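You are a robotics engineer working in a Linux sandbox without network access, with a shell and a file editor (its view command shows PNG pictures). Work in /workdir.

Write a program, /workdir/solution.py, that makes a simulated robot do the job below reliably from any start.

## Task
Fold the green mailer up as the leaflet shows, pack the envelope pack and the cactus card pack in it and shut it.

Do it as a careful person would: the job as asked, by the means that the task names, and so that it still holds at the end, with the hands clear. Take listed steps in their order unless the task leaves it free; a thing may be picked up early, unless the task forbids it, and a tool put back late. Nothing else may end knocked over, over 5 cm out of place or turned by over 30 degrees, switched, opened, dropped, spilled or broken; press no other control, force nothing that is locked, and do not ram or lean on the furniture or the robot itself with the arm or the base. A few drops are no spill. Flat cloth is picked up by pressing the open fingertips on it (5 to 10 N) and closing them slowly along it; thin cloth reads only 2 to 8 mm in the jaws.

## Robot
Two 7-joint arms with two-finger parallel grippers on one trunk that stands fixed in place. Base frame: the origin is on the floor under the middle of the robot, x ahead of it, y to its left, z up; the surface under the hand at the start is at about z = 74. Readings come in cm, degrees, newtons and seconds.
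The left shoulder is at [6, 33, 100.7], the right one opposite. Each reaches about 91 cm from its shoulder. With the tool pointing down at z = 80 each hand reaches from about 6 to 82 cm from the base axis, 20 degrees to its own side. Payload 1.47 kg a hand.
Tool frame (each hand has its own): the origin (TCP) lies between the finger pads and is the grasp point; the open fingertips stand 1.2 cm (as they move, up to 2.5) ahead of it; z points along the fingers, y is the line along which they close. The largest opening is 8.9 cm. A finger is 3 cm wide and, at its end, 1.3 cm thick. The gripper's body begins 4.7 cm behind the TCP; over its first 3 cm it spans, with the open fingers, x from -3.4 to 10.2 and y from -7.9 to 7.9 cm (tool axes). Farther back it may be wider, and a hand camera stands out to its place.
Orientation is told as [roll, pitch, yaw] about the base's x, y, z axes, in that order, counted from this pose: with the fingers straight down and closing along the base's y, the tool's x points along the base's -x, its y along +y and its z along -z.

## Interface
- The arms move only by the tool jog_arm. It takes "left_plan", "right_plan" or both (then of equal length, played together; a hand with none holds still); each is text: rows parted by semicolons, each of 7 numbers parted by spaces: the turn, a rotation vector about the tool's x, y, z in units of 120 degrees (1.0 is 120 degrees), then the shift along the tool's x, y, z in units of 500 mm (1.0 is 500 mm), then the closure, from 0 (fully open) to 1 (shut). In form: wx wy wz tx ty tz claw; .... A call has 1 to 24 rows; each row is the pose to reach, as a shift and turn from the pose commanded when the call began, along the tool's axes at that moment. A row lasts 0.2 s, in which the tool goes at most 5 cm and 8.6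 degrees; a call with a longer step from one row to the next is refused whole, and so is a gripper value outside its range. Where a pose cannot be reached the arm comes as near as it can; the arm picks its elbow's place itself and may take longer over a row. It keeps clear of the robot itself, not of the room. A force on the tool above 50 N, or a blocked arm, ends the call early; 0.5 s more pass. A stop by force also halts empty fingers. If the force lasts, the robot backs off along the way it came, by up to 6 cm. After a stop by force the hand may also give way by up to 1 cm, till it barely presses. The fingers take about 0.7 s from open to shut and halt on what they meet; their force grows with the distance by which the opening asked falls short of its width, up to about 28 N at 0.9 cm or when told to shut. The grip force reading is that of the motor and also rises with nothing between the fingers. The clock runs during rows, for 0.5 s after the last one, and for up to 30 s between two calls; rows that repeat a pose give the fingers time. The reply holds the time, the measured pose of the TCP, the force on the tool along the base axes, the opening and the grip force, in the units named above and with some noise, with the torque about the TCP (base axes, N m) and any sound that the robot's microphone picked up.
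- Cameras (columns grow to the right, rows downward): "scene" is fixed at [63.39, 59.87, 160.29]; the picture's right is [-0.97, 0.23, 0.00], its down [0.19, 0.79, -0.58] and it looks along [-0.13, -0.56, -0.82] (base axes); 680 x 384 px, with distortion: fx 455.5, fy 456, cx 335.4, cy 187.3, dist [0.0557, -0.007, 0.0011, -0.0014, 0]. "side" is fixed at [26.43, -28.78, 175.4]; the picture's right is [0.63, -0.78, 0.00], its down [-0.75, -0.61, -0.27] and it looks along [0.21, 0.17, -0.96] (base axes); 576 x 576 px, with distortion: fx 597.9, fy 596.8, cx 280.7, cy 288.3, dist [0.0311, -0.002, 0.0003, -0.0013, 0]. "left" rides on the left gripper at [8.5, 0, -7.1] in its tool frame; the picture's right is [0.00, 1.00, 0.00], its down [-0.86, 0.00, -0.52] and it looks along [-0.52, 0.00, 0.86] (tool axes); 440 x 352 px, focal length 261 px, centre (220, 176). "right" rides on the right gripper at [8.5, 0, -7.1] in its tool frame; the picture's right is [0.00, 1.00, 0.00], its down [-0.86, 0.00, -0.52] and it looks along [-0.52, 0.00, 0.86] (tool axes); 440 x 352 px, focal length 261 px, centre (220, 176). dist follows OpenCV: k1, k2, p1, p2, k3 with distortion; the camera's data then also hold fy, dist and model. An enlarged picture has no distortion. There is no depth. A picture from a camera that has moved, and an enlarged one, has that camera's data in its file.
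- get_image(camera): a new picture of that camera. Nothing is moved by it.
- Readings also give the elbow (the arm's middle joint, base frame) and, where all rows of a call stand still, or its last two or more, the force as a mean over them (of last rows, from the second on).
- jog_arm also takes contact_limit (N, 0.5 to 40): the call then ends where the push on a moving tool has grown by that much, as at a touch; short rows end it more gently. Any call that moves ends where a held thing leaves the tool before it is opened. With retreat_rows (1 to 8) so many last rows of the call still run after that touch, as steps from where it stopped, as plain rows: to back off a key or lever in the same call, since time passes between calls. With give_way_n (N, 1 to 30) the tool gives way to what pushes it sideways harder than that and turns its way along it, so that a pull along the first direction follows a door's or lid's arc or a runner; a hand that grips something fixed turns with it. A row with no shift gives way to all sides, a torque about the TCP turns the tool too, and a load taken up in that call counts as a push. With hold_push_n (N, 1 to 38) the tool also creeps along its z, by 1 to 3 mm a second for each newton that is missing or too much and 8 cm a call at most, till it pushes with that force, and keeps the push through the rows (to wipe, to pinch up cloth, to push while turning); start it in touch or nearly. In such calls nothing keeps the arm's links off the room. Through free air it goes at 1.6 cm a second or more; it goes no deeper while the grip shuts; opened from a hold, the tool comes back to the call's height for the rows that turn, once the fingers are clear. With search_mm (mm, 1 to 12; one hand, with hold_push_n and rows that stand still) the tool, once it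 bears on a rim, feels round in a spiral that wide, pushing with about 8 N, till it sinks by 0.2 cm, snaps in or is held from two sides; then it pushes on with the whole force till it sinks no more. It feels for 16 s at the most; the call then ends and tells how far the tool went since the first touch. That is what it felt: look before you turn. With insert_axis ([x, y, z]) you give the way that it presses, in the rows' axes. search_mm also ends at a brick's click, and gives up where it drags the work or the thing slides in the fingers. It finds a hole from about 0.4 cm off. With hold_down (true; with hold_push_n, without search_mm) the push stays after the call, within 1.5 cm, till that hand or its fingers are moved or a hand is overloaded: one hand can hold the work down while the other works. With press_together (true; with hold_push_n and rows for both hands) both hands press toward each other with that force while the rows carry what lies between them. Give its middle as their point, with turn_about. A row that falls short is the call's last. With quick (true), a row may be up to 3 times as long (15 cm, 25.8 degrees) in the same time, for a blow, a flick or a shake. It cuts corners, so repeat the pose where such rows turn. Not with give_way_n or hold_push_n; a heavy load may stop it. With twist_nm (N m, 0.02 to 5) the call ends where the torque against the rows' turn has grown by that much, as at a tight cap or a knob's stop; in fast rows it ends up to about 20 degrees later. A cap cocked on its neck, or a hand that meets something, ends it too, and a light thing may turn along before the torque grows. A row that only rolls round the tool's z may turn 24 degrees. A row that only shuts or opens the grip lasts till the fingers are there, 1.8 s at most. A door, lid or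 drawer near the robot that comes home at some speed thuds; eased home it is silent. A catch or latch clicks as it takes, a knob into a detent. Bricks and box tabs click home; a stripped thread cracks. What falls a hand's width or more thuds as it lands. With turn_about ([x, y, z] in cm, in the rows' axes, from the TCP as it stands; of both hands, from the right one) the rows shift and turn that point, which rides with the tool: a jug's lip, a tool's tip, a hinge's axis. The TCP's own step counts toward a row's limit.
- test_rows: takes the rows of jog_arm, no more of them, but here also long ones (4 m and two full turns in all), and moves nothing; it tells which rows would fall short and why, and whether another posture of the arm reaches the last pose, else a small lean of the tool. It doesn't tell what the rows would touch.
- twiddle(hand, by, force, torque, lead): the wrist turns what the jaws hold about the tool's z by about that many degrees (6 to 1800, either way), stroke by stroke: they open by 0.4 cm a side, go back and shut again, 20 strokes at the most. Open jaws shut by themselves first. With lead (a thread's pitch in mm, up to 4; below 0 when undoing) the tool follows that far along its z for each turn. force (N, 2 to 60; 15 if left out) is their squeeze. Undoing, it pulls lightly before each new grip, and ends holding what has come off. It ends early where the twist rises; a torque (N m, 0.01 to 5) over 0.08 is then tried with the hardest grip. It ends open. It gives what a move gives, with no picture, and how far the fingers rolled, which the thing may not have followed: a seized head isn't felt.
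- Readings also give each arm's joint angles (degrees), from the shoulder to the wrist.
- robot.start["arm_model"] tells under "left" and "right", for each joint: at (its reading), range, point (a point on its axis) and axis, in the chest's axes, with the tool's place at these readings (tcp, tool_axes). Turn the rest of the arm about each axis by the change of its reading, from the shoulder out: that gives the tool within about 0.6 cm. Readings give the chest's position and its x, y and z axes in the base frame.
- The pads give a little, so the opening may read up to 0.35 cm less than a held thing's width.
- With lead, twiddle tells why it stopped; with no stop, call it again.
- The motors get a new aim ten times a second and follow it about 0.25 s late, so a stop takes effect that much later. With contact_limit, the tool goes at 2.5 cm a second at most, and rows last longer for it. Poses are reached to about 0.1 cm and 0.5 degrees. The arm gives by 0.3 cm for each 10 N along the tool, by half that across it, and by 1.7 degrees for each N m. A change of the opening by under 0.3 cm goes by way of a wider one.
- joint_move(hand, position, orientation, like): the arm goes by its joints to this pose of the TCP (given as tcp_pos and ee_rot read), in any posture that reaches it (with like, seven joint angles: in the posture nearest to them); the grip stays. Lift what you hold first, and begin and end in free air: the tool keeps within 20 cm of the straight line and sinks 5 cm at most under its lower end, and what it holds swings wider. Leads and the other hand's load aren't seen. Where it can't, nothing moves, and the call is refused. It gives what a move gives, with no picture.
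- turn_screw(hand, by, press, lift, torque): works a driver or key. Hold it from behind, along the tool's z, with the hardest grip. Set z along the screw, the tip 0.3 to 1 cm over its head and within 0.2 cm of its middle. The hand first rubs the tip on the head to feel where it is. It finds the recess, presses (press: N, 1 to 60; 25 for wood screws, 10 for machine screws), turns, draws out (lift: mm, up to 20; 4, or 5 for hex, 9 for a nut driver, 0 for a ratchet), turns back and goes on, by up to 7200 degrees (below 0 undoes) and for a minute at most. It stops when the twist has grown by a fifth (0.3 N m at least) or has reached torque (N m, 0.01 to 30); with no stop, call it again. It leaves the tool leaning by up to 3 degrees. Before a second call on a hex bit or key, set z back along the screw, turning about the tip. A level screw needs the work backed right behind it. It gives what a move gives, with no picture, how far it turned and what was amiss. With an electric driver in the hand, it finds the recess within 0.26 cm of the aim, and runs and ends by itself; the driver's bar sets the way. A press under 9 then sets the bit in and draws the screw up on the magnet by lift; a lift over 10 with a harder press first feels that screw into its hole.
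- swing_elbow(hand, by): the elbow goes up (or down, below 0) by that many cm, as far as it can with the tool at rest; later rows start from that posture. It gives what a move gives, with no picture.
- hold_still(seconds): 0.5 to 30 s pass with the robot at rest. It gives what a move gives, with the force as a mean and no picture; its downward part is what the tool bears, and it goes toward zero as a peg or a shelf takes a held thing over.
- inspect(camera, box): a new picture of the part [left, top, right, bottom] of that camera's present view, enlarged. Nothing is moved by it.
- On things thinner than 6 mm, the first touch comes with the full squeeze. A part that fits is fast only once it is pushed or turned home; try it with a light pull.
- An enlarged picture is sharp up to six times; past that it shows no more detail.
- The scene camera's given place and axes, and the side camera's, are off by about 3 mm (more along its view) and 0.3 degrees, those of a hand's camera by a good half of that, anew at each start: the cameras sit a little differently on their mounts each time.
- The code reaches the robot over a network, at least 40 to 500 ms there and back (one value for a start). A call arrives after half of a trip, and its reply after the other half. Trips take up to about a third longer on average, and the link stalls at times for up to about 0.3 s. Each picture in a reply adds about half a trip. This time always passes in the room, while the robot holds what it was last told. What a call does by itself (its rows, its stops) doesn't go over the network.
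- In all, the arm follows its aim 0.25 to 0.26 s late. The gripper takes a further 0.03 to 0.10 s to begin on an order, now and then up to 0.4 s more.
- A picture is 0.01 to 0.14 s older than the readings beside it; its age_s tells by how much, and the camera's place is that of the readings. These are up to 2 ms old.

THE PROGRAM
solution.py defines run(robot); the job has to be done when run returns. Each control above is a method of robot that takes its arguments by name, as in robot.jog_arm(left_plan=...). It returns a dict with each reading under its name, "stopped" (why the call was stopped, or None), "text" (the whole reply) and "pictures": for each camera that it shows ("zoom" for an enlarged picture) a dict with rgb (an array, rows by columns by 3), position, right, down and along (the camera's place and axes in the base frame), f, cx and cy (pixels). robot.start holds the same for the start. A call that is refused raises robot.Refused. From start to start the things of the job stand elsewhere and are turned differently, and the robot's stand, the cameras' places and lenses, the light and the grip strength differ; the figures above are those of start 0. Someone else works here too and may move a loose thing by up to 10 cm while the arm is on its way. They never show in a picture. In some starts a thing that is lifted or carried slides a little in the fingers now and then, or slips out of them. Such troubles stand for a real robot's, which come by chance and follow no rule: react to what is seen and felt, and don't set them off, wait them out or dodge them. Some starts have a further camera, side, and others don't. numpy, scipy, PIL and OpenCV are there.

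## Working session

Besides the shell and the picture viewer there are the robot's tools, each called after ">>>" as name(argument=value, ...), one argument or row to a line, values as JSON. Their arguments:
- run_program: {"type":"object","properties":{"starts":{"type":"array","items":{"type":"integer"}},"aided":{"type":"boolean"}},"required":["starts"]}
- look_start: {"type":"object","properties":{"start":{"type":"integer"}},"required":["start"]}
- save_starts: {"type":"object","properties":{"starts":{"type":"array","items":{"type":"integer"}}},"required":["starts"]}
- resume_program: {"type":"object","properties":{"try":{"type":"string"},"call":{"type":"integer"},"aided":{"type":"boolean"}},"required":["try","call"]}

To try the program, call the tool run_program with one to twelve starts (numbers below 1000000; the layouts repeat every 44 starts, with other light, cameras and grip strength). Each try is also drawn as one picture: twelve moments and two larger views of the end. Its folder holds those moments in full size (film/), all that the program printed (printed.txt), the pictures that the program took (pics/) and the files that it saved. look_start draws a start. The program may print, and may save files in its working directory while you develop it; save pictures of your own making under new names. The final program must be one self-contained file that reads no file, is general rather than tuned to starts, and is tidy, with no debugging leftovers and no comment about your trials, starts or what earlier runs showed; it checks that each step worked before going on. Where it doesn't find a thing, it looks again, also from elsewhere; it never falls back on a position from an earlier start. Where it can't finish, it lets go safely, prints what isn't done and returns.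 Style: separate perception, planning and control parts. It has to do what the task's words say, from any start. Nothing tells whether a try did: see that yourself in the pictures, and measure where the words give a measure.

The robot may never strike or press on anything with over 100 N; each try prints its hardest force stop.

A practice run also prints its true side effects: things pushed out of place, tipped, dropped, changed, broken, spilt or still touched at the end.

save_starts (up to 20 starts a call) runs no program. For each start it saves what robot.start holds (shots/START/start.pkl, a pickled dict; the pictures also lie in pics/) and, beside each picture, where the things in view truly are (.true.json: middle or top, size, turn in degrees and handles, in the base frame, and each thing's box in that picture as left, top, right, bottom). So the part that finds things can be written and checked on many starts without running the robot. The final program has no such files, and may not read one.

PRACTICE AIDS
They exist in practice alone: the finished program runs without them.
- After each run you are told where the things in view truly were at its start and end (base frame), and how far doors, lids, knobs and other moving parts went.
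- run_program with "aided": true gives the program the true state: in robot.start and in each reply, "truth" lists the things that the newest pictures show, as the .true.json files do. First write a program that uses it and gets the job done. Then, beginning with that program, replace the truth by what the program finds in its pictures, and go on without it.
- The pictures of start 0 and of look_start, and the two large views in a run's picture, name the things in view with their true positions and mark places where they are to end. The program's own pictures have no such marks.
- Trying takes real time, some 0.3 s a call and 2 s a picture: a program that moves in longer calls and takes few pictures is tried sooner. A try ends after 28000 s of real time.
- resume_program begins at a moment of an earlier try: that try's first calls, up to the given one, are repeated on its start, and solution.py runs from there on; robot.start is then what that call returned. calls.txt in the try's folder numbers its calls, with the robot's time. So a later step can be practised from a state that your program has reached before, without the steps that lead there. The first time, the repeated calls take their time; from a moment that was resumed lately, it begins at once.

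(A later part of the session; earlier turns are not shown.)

```bash
cd /workdir && cat dev/f_job.py
```

```text
# ---------------------------------------------------------------- keeping track of the things

class Scene:
    """What is known about the things on the table, and the looking that keeps it up to date."""

    def __init__(self, robot, arms):
        self.robot, self.arms = robot, arms
        self.wood = dict.fromkeys(HANDS)
        self.table = self.stand = self.stand_home = self.box = None
        self.angles, self.packs, self.packed = {}, {}, []

    def view(self, hand):
        view = View(self.robot.get_image(camera=hand)["pictures"][hand], self.wood[hand])
        self.wood[hand] = view.wood
        return view

    def look(self, spots, height):
        """Pictures from above those spots, one for each hand named."""
        for hand, (x, y) in spots.items():
            self.arms.fly(hand, lookout(np.clip(x, 38, 58), -SIGN[hand] * max(-SIGN[hand] * y, -8), height), 100)
        return [self.view(hand) for hand in spots]

    def survey(self):
        for x, y in ((58, 5), (52, 10), (46, 1)):
            views = self.look({"left": (x, y + 20), "right": (x, y - 20)}, 55)
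            self.table = find_table(views)
            if self.table:
                guess = Frame(self.table.front + 45, self.table.left - 50, -90)
                self.stand = self.stand_home = find_stand(views, self.table, guess, 6)
                self.box, _, misfit = fit_mailer(views, find_blank(views), {}, {}, 1)
                if self.stand and misfit < MISFIT:
                    return self.note_packs(views[::-1])
        raise Failed("the table, the leaflet and the mailer weren't all found")

    def note_packs(self, views):
        low, high = (self.table.front, self.table.left - TABLE_WIDTH), (self.table.front + TABLE_DEPTH, self.table.left)
        for pack in PACKS:
            self.packs[pack] = next(filter(None, (find_pack(view, pack, low, high) for view in views)), None)

    def level(self, frame):
        """How high over the table a pack lies at that place."""
        inside = "right top" in self.angles and (abs(self.box.local(frame.origin)[:2]) < (SIDE_U, WALL_V)).all()
        return CARD + sum(pack.size[2] for pack in self.packed) if inside else 0.0

    def sight_pack(self, pack, near):
        """Looks for the pack from where the right hand is. The frame found is the way round that `near` is."""
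        seen = find_pack(self.view("right"), pack, near.origin - 10, near.origin + 10, self.level(near))
        self.packs[pack] = seen and Frame(*seen.origin[:2], near.yaw + wrap(2 * (seen.yaw - near.yaw)) / 2)
        return self.packs[pack]

    def locate_pack(self, pack):
        for x, y in ((12, -62), (12, -46), (25, -54), (20, -72), (20, -30)):
            if self.packs[pack]:
                break
            self.arms.park("left")
            self.note_packs(self.look({"right": (self.table.front + x, self.table.left + y)}, 48))
        if not self.packs[pack]:
            raise Failed(f"the {pack.name} wasn't found")
        return self.packs[pack]

    def locate(self, unsure=None, hands=HANDS):
        """Looks at the mailer with those hands and updates its frame and the hinges named in `unsure`."""
        for ahead, aside, height in ((-5, 17, 50), (3, 22, 56)):
            x, y, _ = self.box.world(BALANCE * (self.angles.get("back", 0) < 45))
            views = self.look({hand: (x + ahead, y - SIGN[hand] * aside) for hand in hands}, height)
            for spread in (1.5, 6.0):
                box, angles, misfit = fit_mailer(views, self.box, self.angles, unsure or {}, spread)
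                if misfit < MISFIT:
                    self.box, self.angles = box, angles
                    return views
        raise Failed("the mailer doesn't look as it should")

    def locate_blank(self):
        """Updates the flat blank and the stand, which it may have taken along."""
        x, y, _ = (self.box.world(BALANCE) + self.stand.world((-STAND_U, -STAND_V, 0))) / 2
        for height in (55, 60):
            views = self.look({"left": (x - 5, y + 3 * height - 160)}, height)
            box, _, misfit = fit_mailer(views, find_blank(views), {}, {}, 1)
            stand = find_stand(views, self.table, self.stand, 4)
            if stand and misfit < MISFIT:
                self.box, self.stand = box, stand
                return
        raise Failed("the blank and the leaflet weren't both found")


# ---------------------------------------------------------------- the job

class Job:
    """The steps of the leaflet. Each one checks its result and can be begun again."""

    def __init__(self, robot):
        self.arms = Arms(robot)
        self.scene = Scene(robot, self.arms)

    def steps(self):
        """Name, action, and the hinges that are in doubt when the action has failed."""
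        ears = [f"{side} {end} ear" for side in HANDS for end in ("back", "front")]
        return (("finding the things", self.scene.survey, None),
                ("making room", self.make_room, None),
                ("laying out the blank", self.lay_out_blank, None),
                ("raising the back wall", self.raise_back_wall, ["back", "lid", "front"]),
                ("raising the front wall", self.raise_front_wall, ["front", "left front ear", "right front ear"]),
                ("turning the mailer to the robot", self.bring_box, []),
                ("folding the ears in", self.fold_ears, ears),
                ("rolling the right wall", self.roll_right_wall, ["right outer", "right top", "right inner"]),
                ("rolling the left wall", self.roll_left_wall, ["left outer", "left top", "left inner"]),
                ("packing", self.pack, []),
                ("shutting the lid", self.shut_lid, ["lid", "tuck", "left wing", "right wing"]))

    def attempt(self, action, hinges):
        """Tries a step up to four times. Returns None, or why it failed last."""
        for again in range(4):
            try:
                if again and hinges is not None:
                    self.scene.locate({"back": 8, "lid": 6, **dict.fromkeys(hinges, 25)})
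                return action()
            except (Failed, self.arms.robot.Refused) as failure:
                reason = failure
                self.hands_off()
        return reason

    def hands_off(self):
        """Sets down what is held, lets go and takes the hands away."""
        arms = self.arms
        with contextlib.suppress(Failed, arms.robot.Refused):
            if arms.aim["right"].opening == 0 and arms.measured("right").opening > 4:
                arms.touch("right", arms.aim["right"].moved(-Z * 15), speed=2.5)
            for hand in HANDS:
                if arms.aim[hand].pos[2] < TABLE_Z + 24:
                    loose = arms.aim[hand].opened(min(FULL_OPENING, arms.measured(hand).opening + 2))
                    arms.move({hand: [loose]})
                    arms.move({hand: [loose.back(8)]}, speed=8)
        for hand in sorted(HANDS, key=lambda h: -arms.aim[h].pos[2]):
            with contextlib.suppress(Failed, arms.robot.Refused):
                arms.park(hand)

    def approach(self, hand, pose):
        """Brings a hand close to the mailer and makes sure that this still lies where it was seen."""
        self.arms.fly(hand, pose)
        if has_moved(self.scene.view(hand), self.scene.box, self.scene.angles):
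            raise Failed("the mailer has moved")

    # Packs

    def make_room(self):
        scene = self.scene
        station = box_station(scene.table, scene.stand_home)
        self.arms.park("left")
        for pack in sorted(PACKS, key=lambda p: scene.locate_pack(p).origin[1]):
            neighbour = scene.locate_pack(PACKS[1 - PACKS.index(pack)])
            spot = parking_spot(scene.table, station, scene.locate_pack(pack), neighbour)
            if spot:
                frame, lean = self.pick(pack, (OFF_THE_LID, -15))
                spot = easiest_grip(spot, pack, [lean])[0]
                self.carry(pack, spot, lean, 2.8)
                self.set_down(pack, spot, lean)
        self.arms.park("right")

    def pick(self, pack, leans):
        """Takes a pack with the right hand. Returns where it lay and how the hand leans on it."""
        arms, scene = self.arms, self.scene
        for _ in range(4):
            frame, lean = easiest_grip(scene.locate_pack(pack), pack, leans)
            lift = scene.level(frame)
            opening = pack.size[1] + 2 if lift else FULL_OPENING
            arms.fly("right", pack_grip(frame, pack, lean, lift).opened(opening).back(9))
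            seen = scene.sight_pack(pack, frame)
            if seen and seen.distance(frame) < 1.5:
                grip = pack_grip(seen, pack, lean, lift).opened(opening)
                arms.go("right", grip.back(4), speed=15)
                if not arms.touch("right", grip, speed=2.5) and abs(arms.grip("right", 0) - pack.size[1]) < 0.7:
                    return seen, lean
                arms.let_go("right", opening)
                scene.packs[pack] = None
        raise Failed(f"the {pack.name} couldn't be picked up")

    def carry(self, pack, place, lean, lift):
        """Takes the held pack to that height over the place: first up, or last down."""
        self.scene.packs[pack] = None
        goal = pack_grip(place, pack, lean, lift).opened(0)
        self.arms.travel("right", goal, goal.pos[2], carrying=True)
        if abs(self.arms.measured("right").opening - pack.size[1]) > 0.7:
            raise Failed(f"the {pack.name} slipped out")

    def set_down(self, pack, place, lean):
        """Lowers the held pack till it bears, lets go and sees where it lies. Returns that, or None."""
        arms = self.arms
        goal = pack_grip(place, pack, lean, self.scene.level(place)).opened(0)
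        if not arms.touch("right", goal.moved(Z * 1.0), limit=2, speed=2.5):
            arms.touch("right", goal.moved(-Z * 0.4), limit=2)
        if arms.aim["right"].pos[2] > goal.pos[2] + 2:
            return None
        arms.let_go("right", pack.size[1] + 1.6, 9)
        return self.scene.sight_pack(pack, place)

    # The flat blank

    def lay_out_blank(self):
        scene, home = self.scene, self.scene.stand_home
        station = wall_station(scene.table, home)
        self.arms.park("right")
        for _ in range(20):
            scene.locate_blank()
            box, stand = scene.box, scene.stand
            pinch, lag = find_pinch(box, stand, scene.table), stand_lag(stand, home)
            if pinch:
                self.pull_out(pinch)
            elif lag.mean() > 2:
                along = np.clip(12.6 * (lag[1] - lag[0]) / lag.mean(), -17, 17)
                self.push_stand(along, np.interp(along, (-STAND_U, STAND_U), lag) - 0.5)
            elif not at_station(box, station):
                frames = route(box, station, {}, scene.table, stand)
                self.slide([f for f in frames if abs(wrap(f.yaw - box.yaw)) < 62 and f.distance(box) < 20], 10)
            else:
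                return
        raise Failed("the blank didn't come to lie at the table's edge")

    def slide(self, frames, newtons):
        arms = self.arms
        path = stroke(frames, self.scene.table, self.scene.stand)
        arms.fly("left", path[0].moved(Z * 0.8))
        arms.press("left", newtons)
        sunk = Z * (arms.aim["left"].pos[2] - path[0].pos[2])
        arms.move({"left": [pose.moved(sunk) for pose in path[1:]]}, speed=5, spin=25, hold_push_n=newtons)
        arms.go("left", arms.aim["left"].moved(Z * 3), speed=10)
        self.scene.box = frames[-1]

    def pull_out(self, pinch):
        """Holds the stand back with one hand and draws the blank out with the other. It comes only bit by bit."""
        arms = self.arms
        arms.park("left")
        arms.fly("right", pinch.stop.moved(2 * pinch.way), 96)
        arms.go("right", pinch.stop, speed=3)
        arms.fly("left", pinch.hold.moved(Z * 0.9), 96)
        arms.press("left", 28)
        gone = 0.0
        for _ in range(30):
            step = np.clip(0.06 * (23 + arms.force("left") @ pinch.way), 0.03, 0.6)
            gone += step
            if gone > min(pinch.depth + 4, 8) or arms.move({"left": [arms.aim["left"].moved(step * pinch.way)] * 4},
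                                                           hold_push_n=37, hold_down=True):
                break
            if step < 0.45:
                arms.wait(5)
        arms.move({"left": [arms.measured("left").opened(0).moved(-pinch.way + Z * 3)]}, speed=4)
        arms.park("left")
        arms.go("right", arms.aim["right"].moved(4 * pinch.way), speed=6)
        arms.park("right")

    def push_stand(self, along, length):
        """Pushes the stand back toward its place."""
        arms, stand = self.arms, self.scene.stand
        normal, start = stand.axes[:, 1], board_push(stand, along)
        arms.park("left")
        arms.fly("right", start.moved(-2 * normal), 96)
        arms.touch("right", start.moved(length * normal), limit=8, speed=2)
        arms.move({"right": [arms.aim["right"].moved(-4 * normal)]}, speed=6)
        self.scene.stand = stand.shifted(length * normal)
        arms.park("right")

    # The front and back walls

    def raise_back_wall(self):
        """Tips all behind the front wall up, which creases that wall too, and then folds the back wall over."""
        if self.scene.angles.get("back", 0) > 55:
            return
        if not at_station(self.scene.box, wall_station(self.scene.table, self.scene.stand_home)):
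            self.lay_out_blank()
        arms, box = self.arms, self.scene.box
        path, hold, inner = under_the_tuck(box), blank_hold(box, -8.3), blank_hold(box, -4.2)
        arms.fly("left", path[0])
        self.approach("right", hold.moved(Z * 0.8))
        arms.press("right", 14)
        arms.go("left", *path[1:], speed=10)
        arms.go("left", *lid_arc(box, -WALL_V, (28, 35, 42, 49, 56, 63, 70, 76, 82, 88, 88)), speed=14)
        arms.go("left", *lid_arc(box, -WALL_V, (80, 70, 60, 50, 40, 30)), *lid_arc(box, WALL_V, (32,)), speed=16)
        arms.go("right", hold.moved(Z * 2.5), inner.moved(Z * 2.5), inner.moved(Z * 0.9), speed=7)
        arms.press("right", 15)
        arms.go("left", *lid_arc(box, WALL_V, range(40, 101, 10)), speed=10)
        arms.go("left", wall_push(box, BACK, -2, WALL_V + 10 * cos(97), 10 * sin(97), 44),
                *wall_arc(box, BACK, -2, (95,)), speed=8)
        arms.go("left", *wall_arc(box, BACK, -2, (100, 110, 120, 130, 136, 141, 141, 141)), speed=6)
        arms.wait(20)
        arms.go("left", *wall_arc(box, BACK, -2, (130, 110, 90, 75)), wall_push(box, BACK, -2, 13, 5, 42), speed=10)
        arms.go("right", arms.aim["right"].moved(Z * 3), arms.aim["right"].moved(box.axes @ (0, -10, 12)))
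        arms.go("left", wall_push(box, BACK, -2, 22, 10, 42))
        self.scene.angles = {"back": 76, "lid": -5, "front": 35}
        self.scene.locate({"back": 10, "lid": 4, "front": 12})
        if self.scene.angles["back"] < 55:
            raise Failed("the back wall doesn't stand")

    def raise_front_wall(self):
        arms, box = self.arms, self.scene.box
        arms.fly("right", wall_push(box, FRONT, -6, 14, 1.6, 25))
        self.approach("left", box.pose((9.5, 2.0, CARD + 0.8), FRONT, 9, FRONT, FULL_OPENING))
        arms.press("left", 18)
        arms.go("right", wall_push(box, FRONT, -6, 10.4, 1.6, 25), speed=6)
        arms.go("right", *wall_arc(box, FRONT, -6, (30, 45, *range(60, 141, 10))), speed=6)
        arms.go("right", *wall_arc(box, FRONT, -6, (150, 156, 161, 161, 161)), speed=2)
        arms.wait(25)
        arms.go("right", *wall_arc(box, FRONT, -6, (150, 130, 110, 90, 75)), wall_push(box, FRONT, -6, 13, 5, 42),
                speed=10)
        arms.go("left", arms.aim["left"].moved(Z * 12))
        self.scene.angles.update({"front": 88, "left front ear": -20, "right front ear": -20})
        self.scene.locate({"back": 5, "lid": 3, "front": 10, "left front ear": 12, "right front ear": 12})
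        if self.scene.angles["front"] < 70:
            raise Failed("the front wall doesn't stand")

    def bring_box(self):
        arms, scene = self.arms, self.scene
        station = box_station(scene.table, scene.stand)
        scene.packs = dict.fromkeys(PACKS)
        self.make_room()
        for _ in range(4):
            if scene.box.distance(station) < 2.5 and abs(wrap(scene.box.yaw - station.yaw)) < 7:
                return
            grips = [carry_grip(frame) for frame in route(scene.box, station, scene.angles, scene.table, scene.stand)]
            arms.park("right")
            self.take_wall("left", grips[0])
            arms.go("left", *[grip.opened(0) for grip in grips[2::2]], speed=12, spin=30)
            arms.let_go("left", distance=8)
            scene.box = station
            scene.locate({"back": 5, "lid": 3, "front": 5})
        raise Failed("the mailer didn't come along")

    def take_wall(self, hand, grip):
        self.approach(hand, grip.back(6))
        self.arms.go(hand, grip, speed=8)
        if not 0.07 < self.arms.grip(hand, 0) < 0.6:
            raise Failed(f"the {hand} hand didn't get hold of the card")

    # The ears and the side walls

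    def fold_ears(self):
        arms, scene = self.arms, self.scene
        for side in ("right", "left"):
            arms.park(side)
            self.take_wall(other(side), wall_grip(scene.box, other(side)))
            walls = {"back": scene.angles["back"] + 3, "front": 90}
            for end, first in (("back", (0,)), ("front", (-30, -15, 0))):
                def push(angle, gap=0.0):
                    return ear_push(scene.box, walls, side, end, angle, gap)

                near = push(first[0], 1.2)
                arms.fly(side, near.back(8)) if end == "back" else arms.travel(side, near.back(8), 90)
                arms.go(side, near, speed=12)
                arms.go(side, *map(push, (*first, 20, 40, 60, 80, 100, 120, 135, 150, 150, 150)), speed=8)
                arms.go(side, push(120), push(100), push(80), push(80).back(8), speed=12)
                scene.angles[f"{side} {end} ear"] = 75
            arms.let_go(other(side))
            ears = [f"{side} {end} ear" for end in ("back", "front")]
            scene.locate({"back": 4, "lid": 3, **dict.fromkeys(ears, 12)})
            if min(scene.angles[ear] for ear in ears) < 45:
                raise Failed(f"the {side} ears don't point inward")

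    def roll_right_wall(self):
        """The left hand sets the back wall upright by its ear, or the other ear would block the roll."""
        arms, scene = self.arms, self.scene
        wall, ear = scene.angles["back"], 74
        arms.park("left")
        self.take_wall("right", wall_grip(scene.box, "right"))
        self.take_wall("left", ear_grip(scene.box, wall, ear))
        arms.go("left", *[ear_grip(scene.box, angle, ear).opened(0) for angle in ((wall + 87) / 2, 87)], speed=4)
        arms.press("left", 9)
        arms.let_go("right")
        scene.angles["back"] = 87
        self.roll("right", 9.9)

    def roll_left_wall(self):
        self.scene.locate({"back": 4, "lid": 4}, ["left"])
        self.roll("left", SIDE_U)
        self.arms.let_go("left", 3, 8)
        self.scene.locate({"back": 4, "lid": 4})

    def roll(self, side, foot):
        """Rocks the box so that the open jaws get around the flap, and rolls that over the ears till it locks."""
        arms, box, holder = self.arms, self.scene.box, other(side)
        hold = arms.aim[holder]
        arms.fly(side, at_flap(box, side, 15.5, -1.5, 25, 0, "inner"))
        arms.go(holder, *[rocked(box, hold, holder, angle, foot) for angle in (8, 16, 25)], speed=5, spin=20)
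        arms.go(side, *[at_flap(box, side, along, above, 25, 0, "inner") for along, above in (
            (10.3, -1.5), (10, 0.8), (8.4, 3), (6.4, 3.85), (4.6, 3.85))], speed=8)
        stages = ((25, 10), (16, 24), (8, 38), (0, 52))
        arms.both({holder: [rocked(box, hold, holder, rock, foot) for rock, _ in stages],
                   side: [at_flap(box, side, 5, 0, rock, wall, "outer") for rock, wall in stages]}, speed=6, spin=20)
        arms.go(side, *[at_flap(box, side, along, -0.1, 0, wall, "outer", opening) for along, wall, opening in (
            (4.7, 65, 4.2), (4.3, 78, 4.4), (3.9, 88, 4.6))], speed=6)
        for up, lean, opening in ((4.2, 30, 4.0), (3.6, 10, 3.6), (2.6, 0, 2.4)):
            arms.go(side, flap_pose(box, side, 9.3, up, lean, opening), speed=6, spin=30)
            if np.linalg.norm(arms.force(side)) > 8:
                raise Failed(f"the {side} wall's roll is blocked")
        arms.go(side, roll_pinch(box, side, 2.6, 1.4), speed=2)
        arms.let_go(holder, 3)
        self.latch(side)
        self.scene.angles.update({side + " outer": 90, side + " top": 87, side + " inner": 93,
                                  side + " back ear": 90, side + " front ear": 90})

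    def latch(self, side):
        """Strokes down the rolled wall with lightly shut jaws till its tabs click into the base."""
        arms, box = self.arms, self.scene.box
        for squeeze in (0.25, 0.25, 0.15, 0.15):
            arms.go(side, roll_pinch(box, side, 4.0, 1.0), speed=3)
            arms.grip(side, squeeze)
            arms.go(side, *[roll_pinch(box, side, 1.9, squeeze)] * 8, speed=1)
            clicked = "click" in arms.heard
            arms.grip(side, 1.0)
            if clicked:
                arms.go(side, roll_pinch(box, side, 2.2, 1.0), speed=2)
                return arms.grip(side, 0)
        raise Failed(f"the {side} wall's tabs didn't click")

    # The packs and the lid

    def pack(self):
        for pack in PACKS[len(self.scene.packed):]:
            self.arms.park("left")
            self.stow(pack)
            self.scene.packed.append(pack)
        self.scene.locate({"back": 4, "lid": 4})

    def stow(self, pack):
        """Brings a pack into the mailer, low over the table as far as that goes."""
        scene, box = self.scene, self.scene.box
        place = pack_place(box)
        beside = place.shifted(17 * box.axes[:, 0] - 3 * box.axes[:, 1])
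        for _ in range(4):
            frame = scene.locate_pack(pack)
            if scene.level(frame) and lies_well(box, frame, pack):
                return
            frame, lean = self.pick(pack, [OFF_THE_LID])
            if scene.level(frame):
                self.carry(pack, place, lean, scene.level(frame) + 1.2)
            else:
                if box.local(frame.origin)[0] > 19:
                    self.carry(pack, beside, lean, 2.8)
                self.carry(pack, place, lean, WALL_H + 1.8)
                if has_moved(scene.view("right"), box, scene.angles):
                    raise Failed("the mailer has moved")
            if not self.set_down(pack, place, lean) and self.arms.aim["right"].opening == 0:
                # The pack has shifted in the jaws and caught on a wall.
                self.carry(pack, beside, lean, WALL_H + 2.5)
                self.set_down(pack, beside, lean)
        raise Failed(f"the {pack.name} doesn't lie well in the mailer")

    def shut_lid(self):
        arms, box, angles = self.arms, self.scene.box, self.scene.angles
        wall, slope = angles["back"], angles["back"] + angles["lid"]

        def jaws(side, out, up, inward, opening, finger=0):
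            return lid_pose(box, side, wall, slope, out, up, inward, opening, finger)

        def fold_wing(side):
            arms.go(side, jaws(side, 18, 7.3, -2.5, 4.4, 1), jaws(side, 11.8, 7.3, -2.5, 4.4, 1), speed=12)
            arms.go(side, *[jaws(side, out, 7.3, inward, opening, 1) for out, inward, opening in (
                (11.8, -0.7, 4.4), (11.4, 1.2, 4.4), (10.6, 2.3, 4.4), (9, 3.2, 4.4), (7.2, 3.2, 4.4),
                (5.9, 2.3, 3.4), (5.6, 1.3, 2.2))], jaws(side, 5.6, 7.3, 0.15, 0.6).opened(0), speed=5)

        def tuck(angle, gap=0.0):
            return against(box, {**angles, "tuck": angle}, "tuck", (5.2, TUCK_V + 3.8), RIGHT, 65, RIGHT, gap)

        arms.park("right")
        self.approach("left", jaws("left", 16, 11.7, 0, 4))
        arms.go("left", jaws("left", 7.1, 7.6, 0, 4), speed=8)
        arms.go("left", jaws("left", 7.1, 7.6, 0, 0.3).opened(0))
        arms.fly("right", tuck(0, 1.5).back(7))
        arms.go("right", tuck(0, 1.5), speed=10)
        arms.go("right", *map(tuck, (0, 20, 40, 60, 80, 100, 118, 118)), speed=7)
        arms.go("right", tuck(100), tuck(80), tuck(70).back(10), speed=10)
        fold_wing("right")
        arms.go("left", jaws("left", 7.1, 7.6, 0, 3))
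        arms.go("left", jaws("left", 17, 11.7, 0, 4), speed=12)
        fold_wing("left")

        def held(side, at, inward=0.15, opening=0.0, out=5.6):
            return lid_pose(box, side, wall, at, out, 7.3 + (out - 5.6) * 0.3, inward, max(opening, 0.6)).opened(opening)

        def on_tuck(at, angle, down, gap=0.0):
            return against(box, {"back": wall, "lid": at - wall, "tuck": angle}, "tuck", (-1.5, TUCK_V + down),
                           -45, 45, -45, gap)

        def on_lid(at, gap=0.0):
            return against(box, {"back": wall, "lid": at - wall}, "lid", (0, LID_V + 9.3), -45, 25, -45, gap)

        arms.both({hand: [held(hand, at) for at in (90, 105, 120, 135)] for hand in HANDS}, speed=6, spin=20)
        arms.go("right", held("right", 135, -0.5, 2))
        arms.go("right", held("right", 135, -0.5, 2, 16), speed=8)
        arms.fly("right", on_tuck(135, 55, 4.4, 2.5), 100)
        stages = ((135, 60, 4.4), (137, 80, 4.4), (141, 100, 4.4), (147, 112, 4.2), (153, 112, 3.5), (159, 106, 2.4))
        arms.both({"right": [on_tuck(*stage) for stage in stages], "left": [held("left", stage[0]) for stage in stages]},
                  speed=4, spin=15)
        arms.go("right", on_tuck(159, 106, 2.4, 2), on_tuck(159, 106, -3, 2), on_lid(159, 1.5), on_lid(159, 0.1), speed=8)
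        arms.go("left", held("left", 159, -0.6, 2))
        arms.go("left", held("left", 159, -0.6, 2, 16), speed=6)
        arms.go("right", on_lid(166), on_lid(172), on_lid(176), speed=3)
        arms.press("right", 6)
        arms.wait(15)
        arms.go("right", arms.aim["right"].moved(Z * 10), speed=6)
        angles.update({"lid": 180 - wall, "tuck": 90, "left wing": 90, "right wing": 90})
        self.scene.locate({"lid": 8, "tuck": 15})
        if wall + self.scene.angles["lid"] < 172 or self.scene.angles["tuck"] < 70:
            raise Failed("the lid isn't shut")


def run(robot):
    job = Job(robot)
    for name, action, hinges in job.steps():
        reason = job.attempt(action, hinges)
        if reason:
            print(f"Not done from {name} on: {reason}")
            return
    job.hands_off()
    print("The mailer is folded, packed and shut.")
```

```bash
cd /workdir && cat dev/f_geo.py dev/f_plan.py
```

```text
import collections
import contextlib
import math
import re

import cv2
import numpy as np
from scipy.spatial.transform import Rotation

# ---------------------------------------------------------------- geometry

X, Y, Z = np.eye(3)
TOOL_DOWN = np.diag([-1.0, 1.0, -1.0])
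HANDS = ("left", "right")
SIGN = {"left": -1, "right": 1}
RIGHT, BACK, LEFT, FRONT = 0.0, 90.0, 180.0, 270.0
FULL_OPENING = 8.9
TABLE_Z, TABLE_DEPTH, TABLE_WIDTH = 74.0, 60.0, 85.0


def sin(deg):
    return math.sin(math.radians(deg))


def cos(deg):
    return math.cos(math.radians(deg))


def wrap(deg):
    return (deg + 180.0) % 360.0 - 180.0


def direction(bearing):
    return np.array([cos(bearing), sin(bearing), 0.0])


def bearing_of(vector):
    return math.degrees(math.atan2(vector[1], vector[0]))


def rot(axis, deg):
    """Rotation matrix about a unit axis."""
    x, y, z = axis
    k = np.array([[0, -z, y], [z, 0, -x], [-y, x, 0]])
    return np.eye(3) + sin(deg) * k + (1 - cos(deg)) * k @ k


def turn_between(a, b):
    return math.degrees(math.acos(min(1.0, max(-1.0, (np.trace(a.T @ b) - 1) / 2))))


def tip_ahead(opening):
    """How far the fingertips stand ahead of the TCP; the fingers swing on links."""
    return -1.75 + math.sqrt(4.2 ** 2 - (opening / 2 - 1.45) ** 2) + 0.25 * max(0.0, 1 - opening / 4)


class Pose:
    """A pose of a hand: TCP, tool axes as columns, and the opening of the jaws."""

    def __init__(self, pos, axes, opening):
        self.pos, self.axes, self.opening = np.array(pos, float), axes, opening

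    def moved(self, shift):
        return Pose(self.pos + shift, self.axes, self.opening)

    def opened(self, opening):
        return Pose(self.pos, self.axes, opening)

    def back(self, distance):
        return self.moved(-distance * self.axes[:, 2])

    def turned(self, centre, axis, deg):
        turn = rot(axis, deg)
        return Pose(centre + turn @ (self.pos - centre), turn @ self.axes, self.opening)

    def tip(self):
        return self.pos + tip_ahead(self.opening) * self.axes[:, 2]


class Frame:
    """A frame that stands on the table. For the mailer: u right, v to the lid, w up."""

    def __init__(self, x, y, yaw):
        self.origin, self.yaw, self.axes = np.array([x, y, TABLE_Z]), wrap(yaw), rot(Z, yaw)

    def distance(self, other):
        return float(np.linalg.norm(other.origin - self.origin))

    def shifted(self, shift, turn=0.0):
        return Frame(*(self.origin + shift)[:2], self.yaw + turn)

    def world(self, points):
        return np.asarray(points, float) @ self.axes.T + self.origin

    def local(self, points):
        return (np.asarray(points, float) - self.origin) @ self.axes

    def pose(self, point, camera, lean=0.0, towards=0.0, opening=0.0, at=(0.0, 0.0)):
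        """The pose that puts the spot `at` (tool x, y) of the fingertips on `point`.

        The hand's camera sticks out to the bearing `camera`; the hand then leans
        by `lean` degrees from the vertical to the bearing `towards`.
        """
        axes = self.axes @ rot((-sin(towards), cos(towards), 0), lean) @ rot(Z, camera + 180) @ TOOL_DOWN
        return Pose(self.world(point) - axes @ (at[0], at[1], tip_ahead(opening)), axes, opening)


# ---------------------------------------------------------------- the mailer

CARD = 0.15
WALL_V, WALL_H = 5.85, 6.0
EAR_U, SIDE_U, ROLL_U, INNER_U, FLAP_END = 8.85, 9.07, 15.08, 15.56, 21.5
LID_V, TUCK_V, TUCK_END, WING_U = 11.85, 23.35, 28.75, 8.26


def mailer_panels():
    """name: (parent, point on the hinge, hinge axis, outline in the flat blank)."""
    def both(half):
        return half + [(-u, v) for u, v in half[::-1]]

    panels = {
        "base": (None, None, None, both([(SIDE_U, -WALL_V), (SIDE_U, WALL_V)])),
        "front": ("base", (0, -WALL_V), -X, both([(1.1, -LID_V), (EAR_U, -LID_V), (EAR_U, -WALL_V)])
                  + [(-0.8, -11.05), (0, -10.75), (0.8, -11.05)]),
        "back": ("base", (0, WALL_V), X, both([(EAR_U, WALL_V), (EAR_U, LID_V)])),
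        "lid": ("back", (0, LID_V), X, both([(WING_U, LID_V), (WING_U, TUCK_V)])),
        "tuck": ("lid", (0, TUCK_V), X, both([(7.82, TUCK_V), (7.82, 26.7), (7.65, 27.5), (7.2, 28.15),
                                              (6.55, 28.6), (5.75, TUCK_END)])),
    }
    ear = [(EAR_U, 6.05), (13.9, 6.05), (14.35, 6.5), (14.35, 10.1), (11.9, 11.42), (EAR_U, 11.68)]
    wing = [(WING_U, 12.05), (9.1, 12.2), (9.9, 12.55), (10.9, 13.25), (11.9, 14.35), (12.75, 15.65),
            (13.48, 17.0), (13.48, 21.0), (WING_U, 22.85)]
    for side, s in (("left", -1), ("right", 1)):
        for name, parent, hinge, outline in (
                ("front ear", "front", EAR_U, [(u, -v) for u, v in ear]),
                ("back ear", "back", EAR_U, ear),
                ("outer", "base", SIDE_U, [(SIDE_U, -5.92), (ROLL_U, -5.92), (ROLL_U, 5.92), (SIDE_U, 5.92)]),
                ("top", side + " outer", ROLL_U, [(ROLL_U, -5.65), (INNER_U, -5.65), (INNER_U, 5.65), (ROLL_U, 5.65)]),
                ("inner", side + " top", INNER_U, [(INNER_U, -5.65), (FLAP_END, -5.33), (FLAP_END, 5.33), (INNER_U, 5.65)]),
                ("wing", "lid", WING_U, wing)):
            panels[side + " " + name] = (parent, (s * hinge, 0), -s * Y, [(s * u, v) for u, v in outline])
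    return panels


PANELS = mailer_panels()


def folded(angles):
    """name: (rotation, shift) of each panel in the mailer's frame, for these hinge angles."""
    placed = {}
    for name, (parent, point, axis, _) in PANELS.items():
        if parent is None:
            placed[name] = (np.eye(3), np.array([0, 0, CARD / 2]))
        else:
            turn, hinge = rot(axis, angles.get(name, 0.0)), np.array([point[0], point[1], 0.0])
            r, t = placed[parent]
            placed[name] = (r @ turn, t + r @ (hinge - turn @ hinge))
    return placed


def outlines(angles):
    """name: corners of each panel in the mailer's frame, for these hinge angles."""
    return {name: np.array(PANELS[name][3]) @ r[:, :2].T + t for name, (r, t) in folded(angles).items()}


# ---------------------------------------------------------------- the other things

STAND_U, STAND_V, BOARD_LEAN, BOARD_HEIGHT = 21.0, 9.55, 28.0, 26.5
BOARD_SLOPE = sin(BOARD_LEAN) / cos(BOARD_LEAN)
STAND_FACES = [np.array([(-STAND_U, -STAND_V, CARD), (STAND_U, -STAND_V, CARD), (STAND_U, v, w), (-STAND_U, v, w)])
               for v, w in ((STAND_V, CARD), (BOARD_HEIGHT * BOARD_SLOPE - STAND_V, BOARD_HEIGHT))]

Pack = collections.namedtuple("Pack", "name size colour mark")
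PACKS = (Pack("envelope pack", (9.2, 5.8, 1.6), "pink", (3.3, 5.8)),
         Pack("cactus card pack", (8.8, 5.5, 1.8), "white", (8.1, 4.85)))


class Table(collections.namedtuple("Table", "front left")):
    """The table top, by the x of its front edge and the y of its left edge."""

    def margin(self, points):
        """How far inside the table's edges the points lie."""
        x, y = points[..., 0], points[..., 1]
        return np.minimum(np.minimum(x - self.front, self.front + TABLE_DEPTH - x),
                          np.minimum(self.left - y, y - self.left + TABLE_WIDTH))


# ---------------------------------------------------------------- planning

SHOULDERS = {"left": np.array([6.0, 33.0, 100.7]), "right": np.array([6.0, -33.0, 100.7])}
WRIST_BEHIND, WRIST_REACH, ROBOT_FRONT = 24.5, 66.0, 17.5
CAMERA_PLACE, CAMERA_TILT = np.array([8.5, 0.0, -7.1]), 31.3
FINGER = np.array([(x, y * half, -back) for x in (-1.5, 1.5) for y in (-1, 1)
                   for half, back in ((0.65, 0.0), (1.25, 0.9), (1.25, 2.5))])
WORLD = Frame(0, 0, 0)
BALANCE = np.array([0.0, 5.9, 0.0])
OFF_THE_LID, STOP_HEIGHT = 12.0, 5.0


def other(hand):
    return HANDS[1 - HANDS.index(hand)]


def mirrored(side, bearing):
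    """Bearings are given for the mailer's right side."""
    return bearing if side == "right" else 180 - bearing


def lean_and_bearing(axes):
    """Splits an orientation into its lean (a rotation vector) and the camera's bearing."""
    normal = np.cross(-Z, axes[:, 2])
    size = np.linalg.norm(normal)
    lean = normal * math.atan2(size, -axes[2, 2]) / max(size, 1e-9)
    return lean, bearing_of(Rotation.from_rotvec(-lean).apply(axes[:, 0]))


def wrist_place(hand, pose):
    return pose.back(WRIST_BEHIND).pos - SHOULDERS[hand]


def reach(hand, pose):
    return np.linalg.norm(wrist_place(hand, pose))


def wrist_twist(hand, pose):
    """About what the last joint has to turn for this pose; it can't pass 175 degrees."""
    return wrap(lean_and_bearing(pose.axes)[1] - bearing_of(wrist_place(hand, pose)))


def lookout(x, y, height):
    """The pose from which a hand's camera looks straight down on that spot."""
    axes = WORLD.pose((0, 0, 0), 0, CAMERA_TILT, 180).axes
    return Pose(WORLD.world((x, y, height)) - axes @ CAMERA_PLACE, axes, FULL_OPENING)


def rest(hand, opening):
    return WORLD.pose((34, -SIGN[hand] * 38, 30), -SIGN[hand] * 60, opening=opening)


# Where things go on the table

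def stand_front(stand):
    return stand.world([(-STAND_U, -STAND_V, 0), (0, -STAND_V, 0)])[:, 0].min()


def into_stand(stand, points):
    """How deep the deepest of the points reaches into the stand's foot, with some air around that."""
    local = np.abs(stand.local(points))
    return np.maximum(np.minimum(STAND_U + 1 - local[..., 0], STAND_V + 1 - local[..., 1]), 0).max(axis=-1)


def rim(angles):
    """Points along the edges of the panels, as far as they are near the table."""
    points = np.vstack([np.linspace(face, np.roll(face, 1, axis=0), 3, endpoint=False).reshape(-1, 3)
                        for face in outlines(angles).values()])
    return points[(points[:, 2] < 4) & (np.linalg.norm(points[:, :2], axis=1) > 10)]


def wall_reach(box):
    """The longer of the reaches that the two arms need to raise the back wall."""
    return max(reach("left", under_the_tuck(box)[1]), reach("right", blank_hold(box, -4.2)))


def wall_station(table, stand):
    """For the front and back walls: the tuck flap overhangs the left edge, so a finger gets under it."""
    places = [Frame(max(table.front + x, ROBOT_FRONT + 22), table.left - 22.8 * cos(yaw) - 2 * sin(yaw), yaw)
              for x in (10, 8.5) for yaw in range(0, 21, 5)]
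    return min(places, key=lambda place: into_stand(stand, place.world(rim({}))) + place.yaw / 20
               + max(0, wall_reach(place) - WRIST_REACH))


def at_station(box, station):
    """Whether the tuck flap lies within 2 cm of its place over the edge, and the rest of the blank about right."""
    flap = (2, TUCK_V, 0)
    return (abs(box.world(flap)[1] - station.world(flap)[1]) < 2 and abs(box.origin[0] - station.origin[0]) < 2.5
            and abs(wrap(box.yaw - station.yaw)) < 8 and wall_reach(box) < max(70, wall_reach(station) + 1.5))


def box_station(table, stand):
    """For the rest: the front faces the robot, and either hand has one side."""
    return Frame(max(table.front + 9, min(50, stand_front(stand) - 13), 44), max(3, table.left - 49), -90)


def parking_spot(table, station, pack, neighbour):
    """A place for a pack to the right of the side flap's reach, with room for the fingers; None if it lies well."""
    edge, far = station.origin[1] - 29.5, min(table.front + 23, 65)
    if pack.origin[1] < edge + 1.5 and pack.origin[0] < far + 1:
        return None
    wanted = Frame(table.front + (6 if pack.origin[0] < neighbour.origin[0] else 19), edge, 0)
    spots = [Frame(x, y, 90) for x in np.arange(table.front + 6, far)
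             for y in np.arange(edge, table.left - TABLE_WIDTH + 5, -1)]
    return min(spots or [wanted], key=lambda spot: spot.distance(wanted) + 5 * max(0, 12.5 - spot.distance(neighbour)))


def route(start, goal, angles, table, stand):
    """Frames along which the mailer slides to the goal, clear of the stand and the robot, and well on the table."""
    share = np.linspace(0, 1, 21)[:, None]
    straight = (*start.origin[:2], start.yaw) + share * (*(goal.origin - start.origin)[:2], wrap(goal.yaw - start.yaw))
    points = np.vstack([(0, 0, 0), BALANCE, rim(angles)])

    def bent(bends):
        return straight + np.sin(np.pi * share) * (*bends[:2], 0) + np.sin(2 * np.pi * share) * (*bends[2:], 0)

    def score(bends):
        places = bent(bends)
        swept = np.array([Frame(*place).world(points) for place in places])
        trouble = (into_stand(stand, swept) + np.maximum(ROBOT_FRONT - swept[..., 0].min(axis=1), 0)
                   + 2 * np.maximum(7 - table.margin(swept[:, :2]).min(axis=1), 0))
        return -np.square(trouble).mean() - 0.02 * np.square(bends).sum() ** 0.5

    return [Frame(*place) for place in bent(climb(score, np.zeros(4), np.full(4, 3.0)))]


def stroke(frames, table, stand):
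    """The way of the left hand's open fingertips that slide the flat blank through these frames.

    The card slips a little under them, so they go and turn further than it should. It turns
    with them only while it slides, so where the way is too short for the turn they stir as well.
    """
    start = frames[0]
    steps = np.array([(*(frame.origin - start.origin)[:2], wrap(frame.yaw - start.yaw)) for frame in frames])
    laps = max(0, math.ceil((abs(steps[-1, 2]) / 2 - start.distance(frames[-1]) - 2) / 12))
    share = np.linspace(0, 1, 9 + 8 * laps)
    steps = np.array([np.interp(share, np.linspace(0, 1, len(steps)), column) for column in steps.T]).T

    def poses(spot, camera):
        first = start.pose(spot, camera, opening=FULL_OPENING)
        return [Pose(first.pos + 1.15 * (start.shifted((x, y, 0), turn).world(spot) - start.world(spot))
                     + 2 * (direction(360 * laps * s) - X), rot(Z, 1.15 * turn) @ first.axes, FULL_OPENING)
                for s, (x, y, turn) in zip(share, steps)]

    def trouble(path):
        return max(max(0, 6.5 - table.margin(pose.pos)) + max(0, abs(wrist_twist("left", pose)) - 135) / 5
                   + max(0, reach("left", pose) - WRIST_REACH + 2)
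                   + max(0, 8 - np.max(np.abs(stand.local(pose.pos)[:2]) - (STAND_U, STAND_V))) for pose in path)

    spots = (17.5, 9, -8.5, 0) if abs(steps[-1, 2]) > 25 else (9, -8.5, 0)
    return min((poses((0, v, CARD), camera) for v in spots for camera in (BACK, FRONT)), key=trouble)


# Getting the blank out from under the leaflet's board

def blank_inset():
    """For each half centimetre of a square around the flat blank: how far inside the blank's edge it is."""
    inside = np.zeros((161, 161), np.uint8)
    for face in outlines({}).values():
        cv2.fillPoly(inside, [np.rint(8 * (2 * face[:, 1::-1] + 80)).astype(np.int32)], 1, cv2.LINE_8, 3)
    return cv2.distanceTransform(inside, cv2.DIST_L2, 3) / 2


Pinch = collections.namedtuple("Pinch", "way depth stop hold")


def find_pinch(box, stand, table):
    """How the blank gets out from between the stand's foot and its board, or None if it isn't in there.

    Gives the way and the distance to pull, and two poses in line with the pinch:
    of the finger that holds the board back, and of the finger that pulls the blank.
    """
    inset = blank_inset()
    cells = np.argwhere(inset)
    points = box.world(np.c_[(cells - 80) / 2, np.zeros(len(cells))])
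    local = stand.local(points)
    under = local[(abs(local[:, 1] + STAND_V) < 0.4) & (abs(local[:, 0]) < STAND_U + 0.5)]
    if not len(under):
        return None
    middle = np.array([(under[:, 0].min() + under[:, 0].max()) / 2, -STAND_V, 0])
    options = []
    for slant in range(-10, 23, 4):
        way = direction(FRONT - slant)
        travel = (local[:, 1] + STAND_V) / -way[1]
        depth = max(0, travel[abs(local[:, 0] + travel * way[0]) < STAND_U + 0.5].max())
        along, aside = ((local - middle) @ axis for axis in (way, np.cross(Z, way)))
        slid = cells + np.rint(7 * (box.axes.T @ stand.axes @ way)[:2]).astype(int)
        cost = (2 * abs(aside) + 0.3 * abs(along - 25) + 4 * np.maximum(22 - along, 0)
                + 10 * np.maximum(2.2 - np.minimum(inset[tuple(cells.T)], inset[tuple(slid.T)]), 0)
                + 10 * np.maximum(2.5 - table.margin(points + 6 * stand.axes @ way), 0))
        stop = board_push(stand, max(middle[0] + STOP_HEIGHT * BOARD_SLOPE * way[0] / way[1], 1.7 - STAND_U))
        hold = WORLD.pose((*points[cost.argmin(), :2], CARD), 45)
        options.append((depth + cost.min() - slant / 10, Pinch(stand.axes @ way, depth, stop, hold)))
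    return min(options, key=lambda option: option[0])[1]


def stand_lag(stand, home):
    """How far the left and the right end of the board have come forward from their places."""
    return -STAND_V - home.local(stand.world([(-STAND_U, -STAND_V, 0), (STAND_U, -STAND_V, 0)]))[:, 1]


def board_push(stand, along):
    """The right hand's shut fingers on the board. The hand lies back to its shoulder, clear of the left arm."""
    spot = (along - 0.5, STOP_HEIGHT * BOARD_SLOPE - STAND_V - 1.0, STOP_HEIGHT)
    return stand.pose(spot, BACK + 40, 62, FRONT + 40)


# The front and back walls

def wall_push(box, side, along, out, up, lean):
    """A shut finger that comes from that side, with its leading edge `out` from the middle."""
    return box.pose(out * direction(side) + along * direction(side + 90) + up * Z, side, lean, side, at=(-1.5, 0))


def wall_arc(box, side, along, angles, radius=4.7):
    """The finger's way on the outside of the front or back wall as that turns through the angles."""
    return [wall_push(box, side, along, WALL_V + radius * cos(a) + CARD / 2 * sin(a),
                      CARD / 2 + radius * sin(a) - CARD / 2 * cos(a),
                      np.interp(a, (30, 70, 115, 141, 160), (25, 42, 24, 24, 20))) for a in angles]


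def blank_hold(box, v):
    """The right hand's fingertips on the blank. The hand leans away from the rising lid."""
    return box.pose((2, v, CARD), FRONT, 32, FRONT, 6.0, at=(1.5, 0))


def under_the_tuck(box):
    """Down beside the table's edge, under the overhanging tuck flap and up with it."""
    return [wall_push(box, BACK, -2, *spot) for spot in (
        (32, 4, 55), (32, -2.3, 55), (26.2, -2.3, 55), (26, 1.5, 58), (24, 9, 68), (20.5, 10.2, 72))]


def lid_arc(box, hinge, angles):
    """The finger's way under the lid as all of the blank beyond the front or the back wall's hinge turns up."""
    knots, radii, leans = (((21, 45, 70, 88), (28.2, 28, 27.8, 27.5), (72, 72, 58, 52)) if hinge < 0 else
                           ((32, 60, 100), (16, 16.25, 16.6), (64, 64, 50)))
    return [wall_push(box, BACK, -2, hinge + np.interp(a, knots, radii) * cos(a), np.interp(a, knots, radii) * sin(a),
                      np.interp(a, knots, leans)) for a in angles]


def wall_grip(box, side):
    """The open jaws across the front wall, near that side's end of it."""
    outward = mirrored(side, RIGHT)
    return box.pose((SIGN[side] * 4.3, -WALL_V, 3.0), outward, 26, outward, 1.5).opened(4)


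def carry_grip(box):
    return box.pose((2, -WALL_V, 3.0), RIGHT, opening=1.5).opened(4)


# The ears and the side flaps

def against(box, angles, panel, spot, camera, lean, towards, gap=0.0):
    """A shut finger whose flank lies on the outer face of a panel, at that spot of the flat blank."""
    turn, shift = folded(angles)[panel]
    outward = -turn[:, 2]
    axes = box.axes.T @ box.pose((0, 0, 0), camera, lean, towards).axes
    standoff = -(FINGER @ axes.T @ outward).min() + CARD / 2 + gap
    return box.pose(turn[:, :2] @ spot + shift + standoff * outward, camera, lean, towards)


def ear_push(box, angles, side, end, angle, gap=0.0):
    name = f"{side} {end} ear"
    if end == "front":
        spot, camera, lean, towards = (EAR_U + 3.4, -8.8), -30.0, 10.0, 10.0
    else:
        spot = (EAR_U + np.interp(angle, (0, 90), (4.2, 3.2)), 8.7)
        camera = towards = np.interp(angle, (0, 60, 150), (0, -25, -58))
        lean = np.interp(angle, (0, 60, 150), (44, 42, 30))
    return against(box, {**angles, name: angle}, name, (SIGN[side] * spot[0], spot[1]),
                   mirrored(side, camera), lean, mirrored(side, towards), gap)


def ear_grip(box, wall, ear):
    """The open jaws across the left back ear, with the back wall and the ear at those angles."""
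    turn, shift = folded({"back": 90, "left back ear": ear})["left back ear"]
    outward = 180 + ear
    upright = box.pose(turn[:, :2] @ (-EAR_U - 4.3, WALL_V + 2.6) + shift, outward + 180, 30, outward, 1.0)
    return upright.turned(box.world((0, WALL_V, 0)), box.axes[:, 0], wall - 90).opened(4)


def rocked(box, pose, side, angle, foot):
    """A pose carried along as the box is rocked onto that side."""
    return pose.turned(box.world((SIGN[side] * foot, 0, 0)), box.axes[:, 1], SIGN[side] * angle)


def flap_pose(box, side, out, up, lean, opening, finger="outer"):
    """The jaws across a side flap; the place is that of the tip of the "inner" or the "outer" finger."""
    sign = SIGN[side]
    axes = rot(box.axes[:, 1], sign * lean) @ box.pose((0, 0, 0), BACK, 17, FRONT).axes
    edge = sign * (opening / 2 if finger == "outer" else -opening / 2 - 0.65)
    return Pose(box.world((sign * out, -2.0, up)) - axes @ (0, edge, tip_ahead(opening)), axes, opening)


def at_flap(box, side, along, above, rock, wall, finger, opening=4.2):
    """A flap pose counted from the flap's foot, with the box rocked away and the outer wall raised."""
    angle = rock + wall
    return flap_pose(box, side, SIDE_U * (2 * cos(rock) - 1) + along * cos(angle) - above * sin(angle),
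                     2 * SIDE_U * sin(rock) + along * sin(angle) + above * cos(angle), 58, opening, finger)


def roll_pinch(box, side, up, opening):
    """The jaws over a rolled side wall, with their tips at that height."""
    return flap_pose(box, side, 9.15, up, 0, max(opening, 0.6)).opened(opening)


# The packs and the lid

def pack_grip(frame, pack, lean, lift=0.0):
    """The jaws across a pack's width, with the camera on the side to which the frame's x axis points."""
    return frame.pose((0, 0, 0.65 + lift), 0, lean, 0, pack.size[1])


def easiest_grip(frame, pack, leans):
    """The way round (as a frame) and the lean in which the right hand takes a pack best."""
    def strain(option):
        grip = pack_grip(option[0], pack, option[1]).back(5)
        return (max(0, abs(wrist_twist("right", grip) - 15) - 115) / 4 + max(0, reach("right", grip) - WRIST_REACH + 2)
                + abs(wrap(option[0].yaw - 110)) / 200)

    return min(((frame.shifted(0, turn), lean) for lean in leans for turn in (0, 180)), key=strain)


def pack_place(box):
    """In the middle of the mailer, clear of the lid's wings and the tuck flap."""
    return Frame(*box.world((0, 0.3, 0))[:2], box.yaw + FRONT)


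def lies_well(box, frame, pack):
    corners = box.local(frame.world([(x * pack.size[0] / 2, y * pack.size[1] / 2, 0) for x in (-1, 1) for y in (-1, 1)]))
    return abs(corners[:, 0]).max() < 6 and corners[:, 1].min() > 0.6 - WALL_V


def lid_pose(box, side, wall, slope, out, up, inward, opening, finger=0):
    """The jaws from that side across the lid, which stands at `slope` on the back wall.

    The place is counted from the middle of the lid's hinge: outward, up the lid, and
    off its inner face. It is that of the middle (0) or of the finger behind the lid (1).
    """
    turn, outward = rot(X, slope - 90), mirrored(side, RIGHT)
    hinge = np.array((0, WALL_V + WALL_H * cos(wall), CARD / 2 + WALL_H * sin(wall)))
    point = hinge + turn @ (SIGN[side] * out, finger * opening / 2 - inward, up)
    axes = box.axes @ turn @ box.axes.T @ box.pose((0, 0, 0), outward, 65, outward).axes
    return Pose(box.world(point) - axes[:, 2] * tip_ahead(opening), axes, opening)
```

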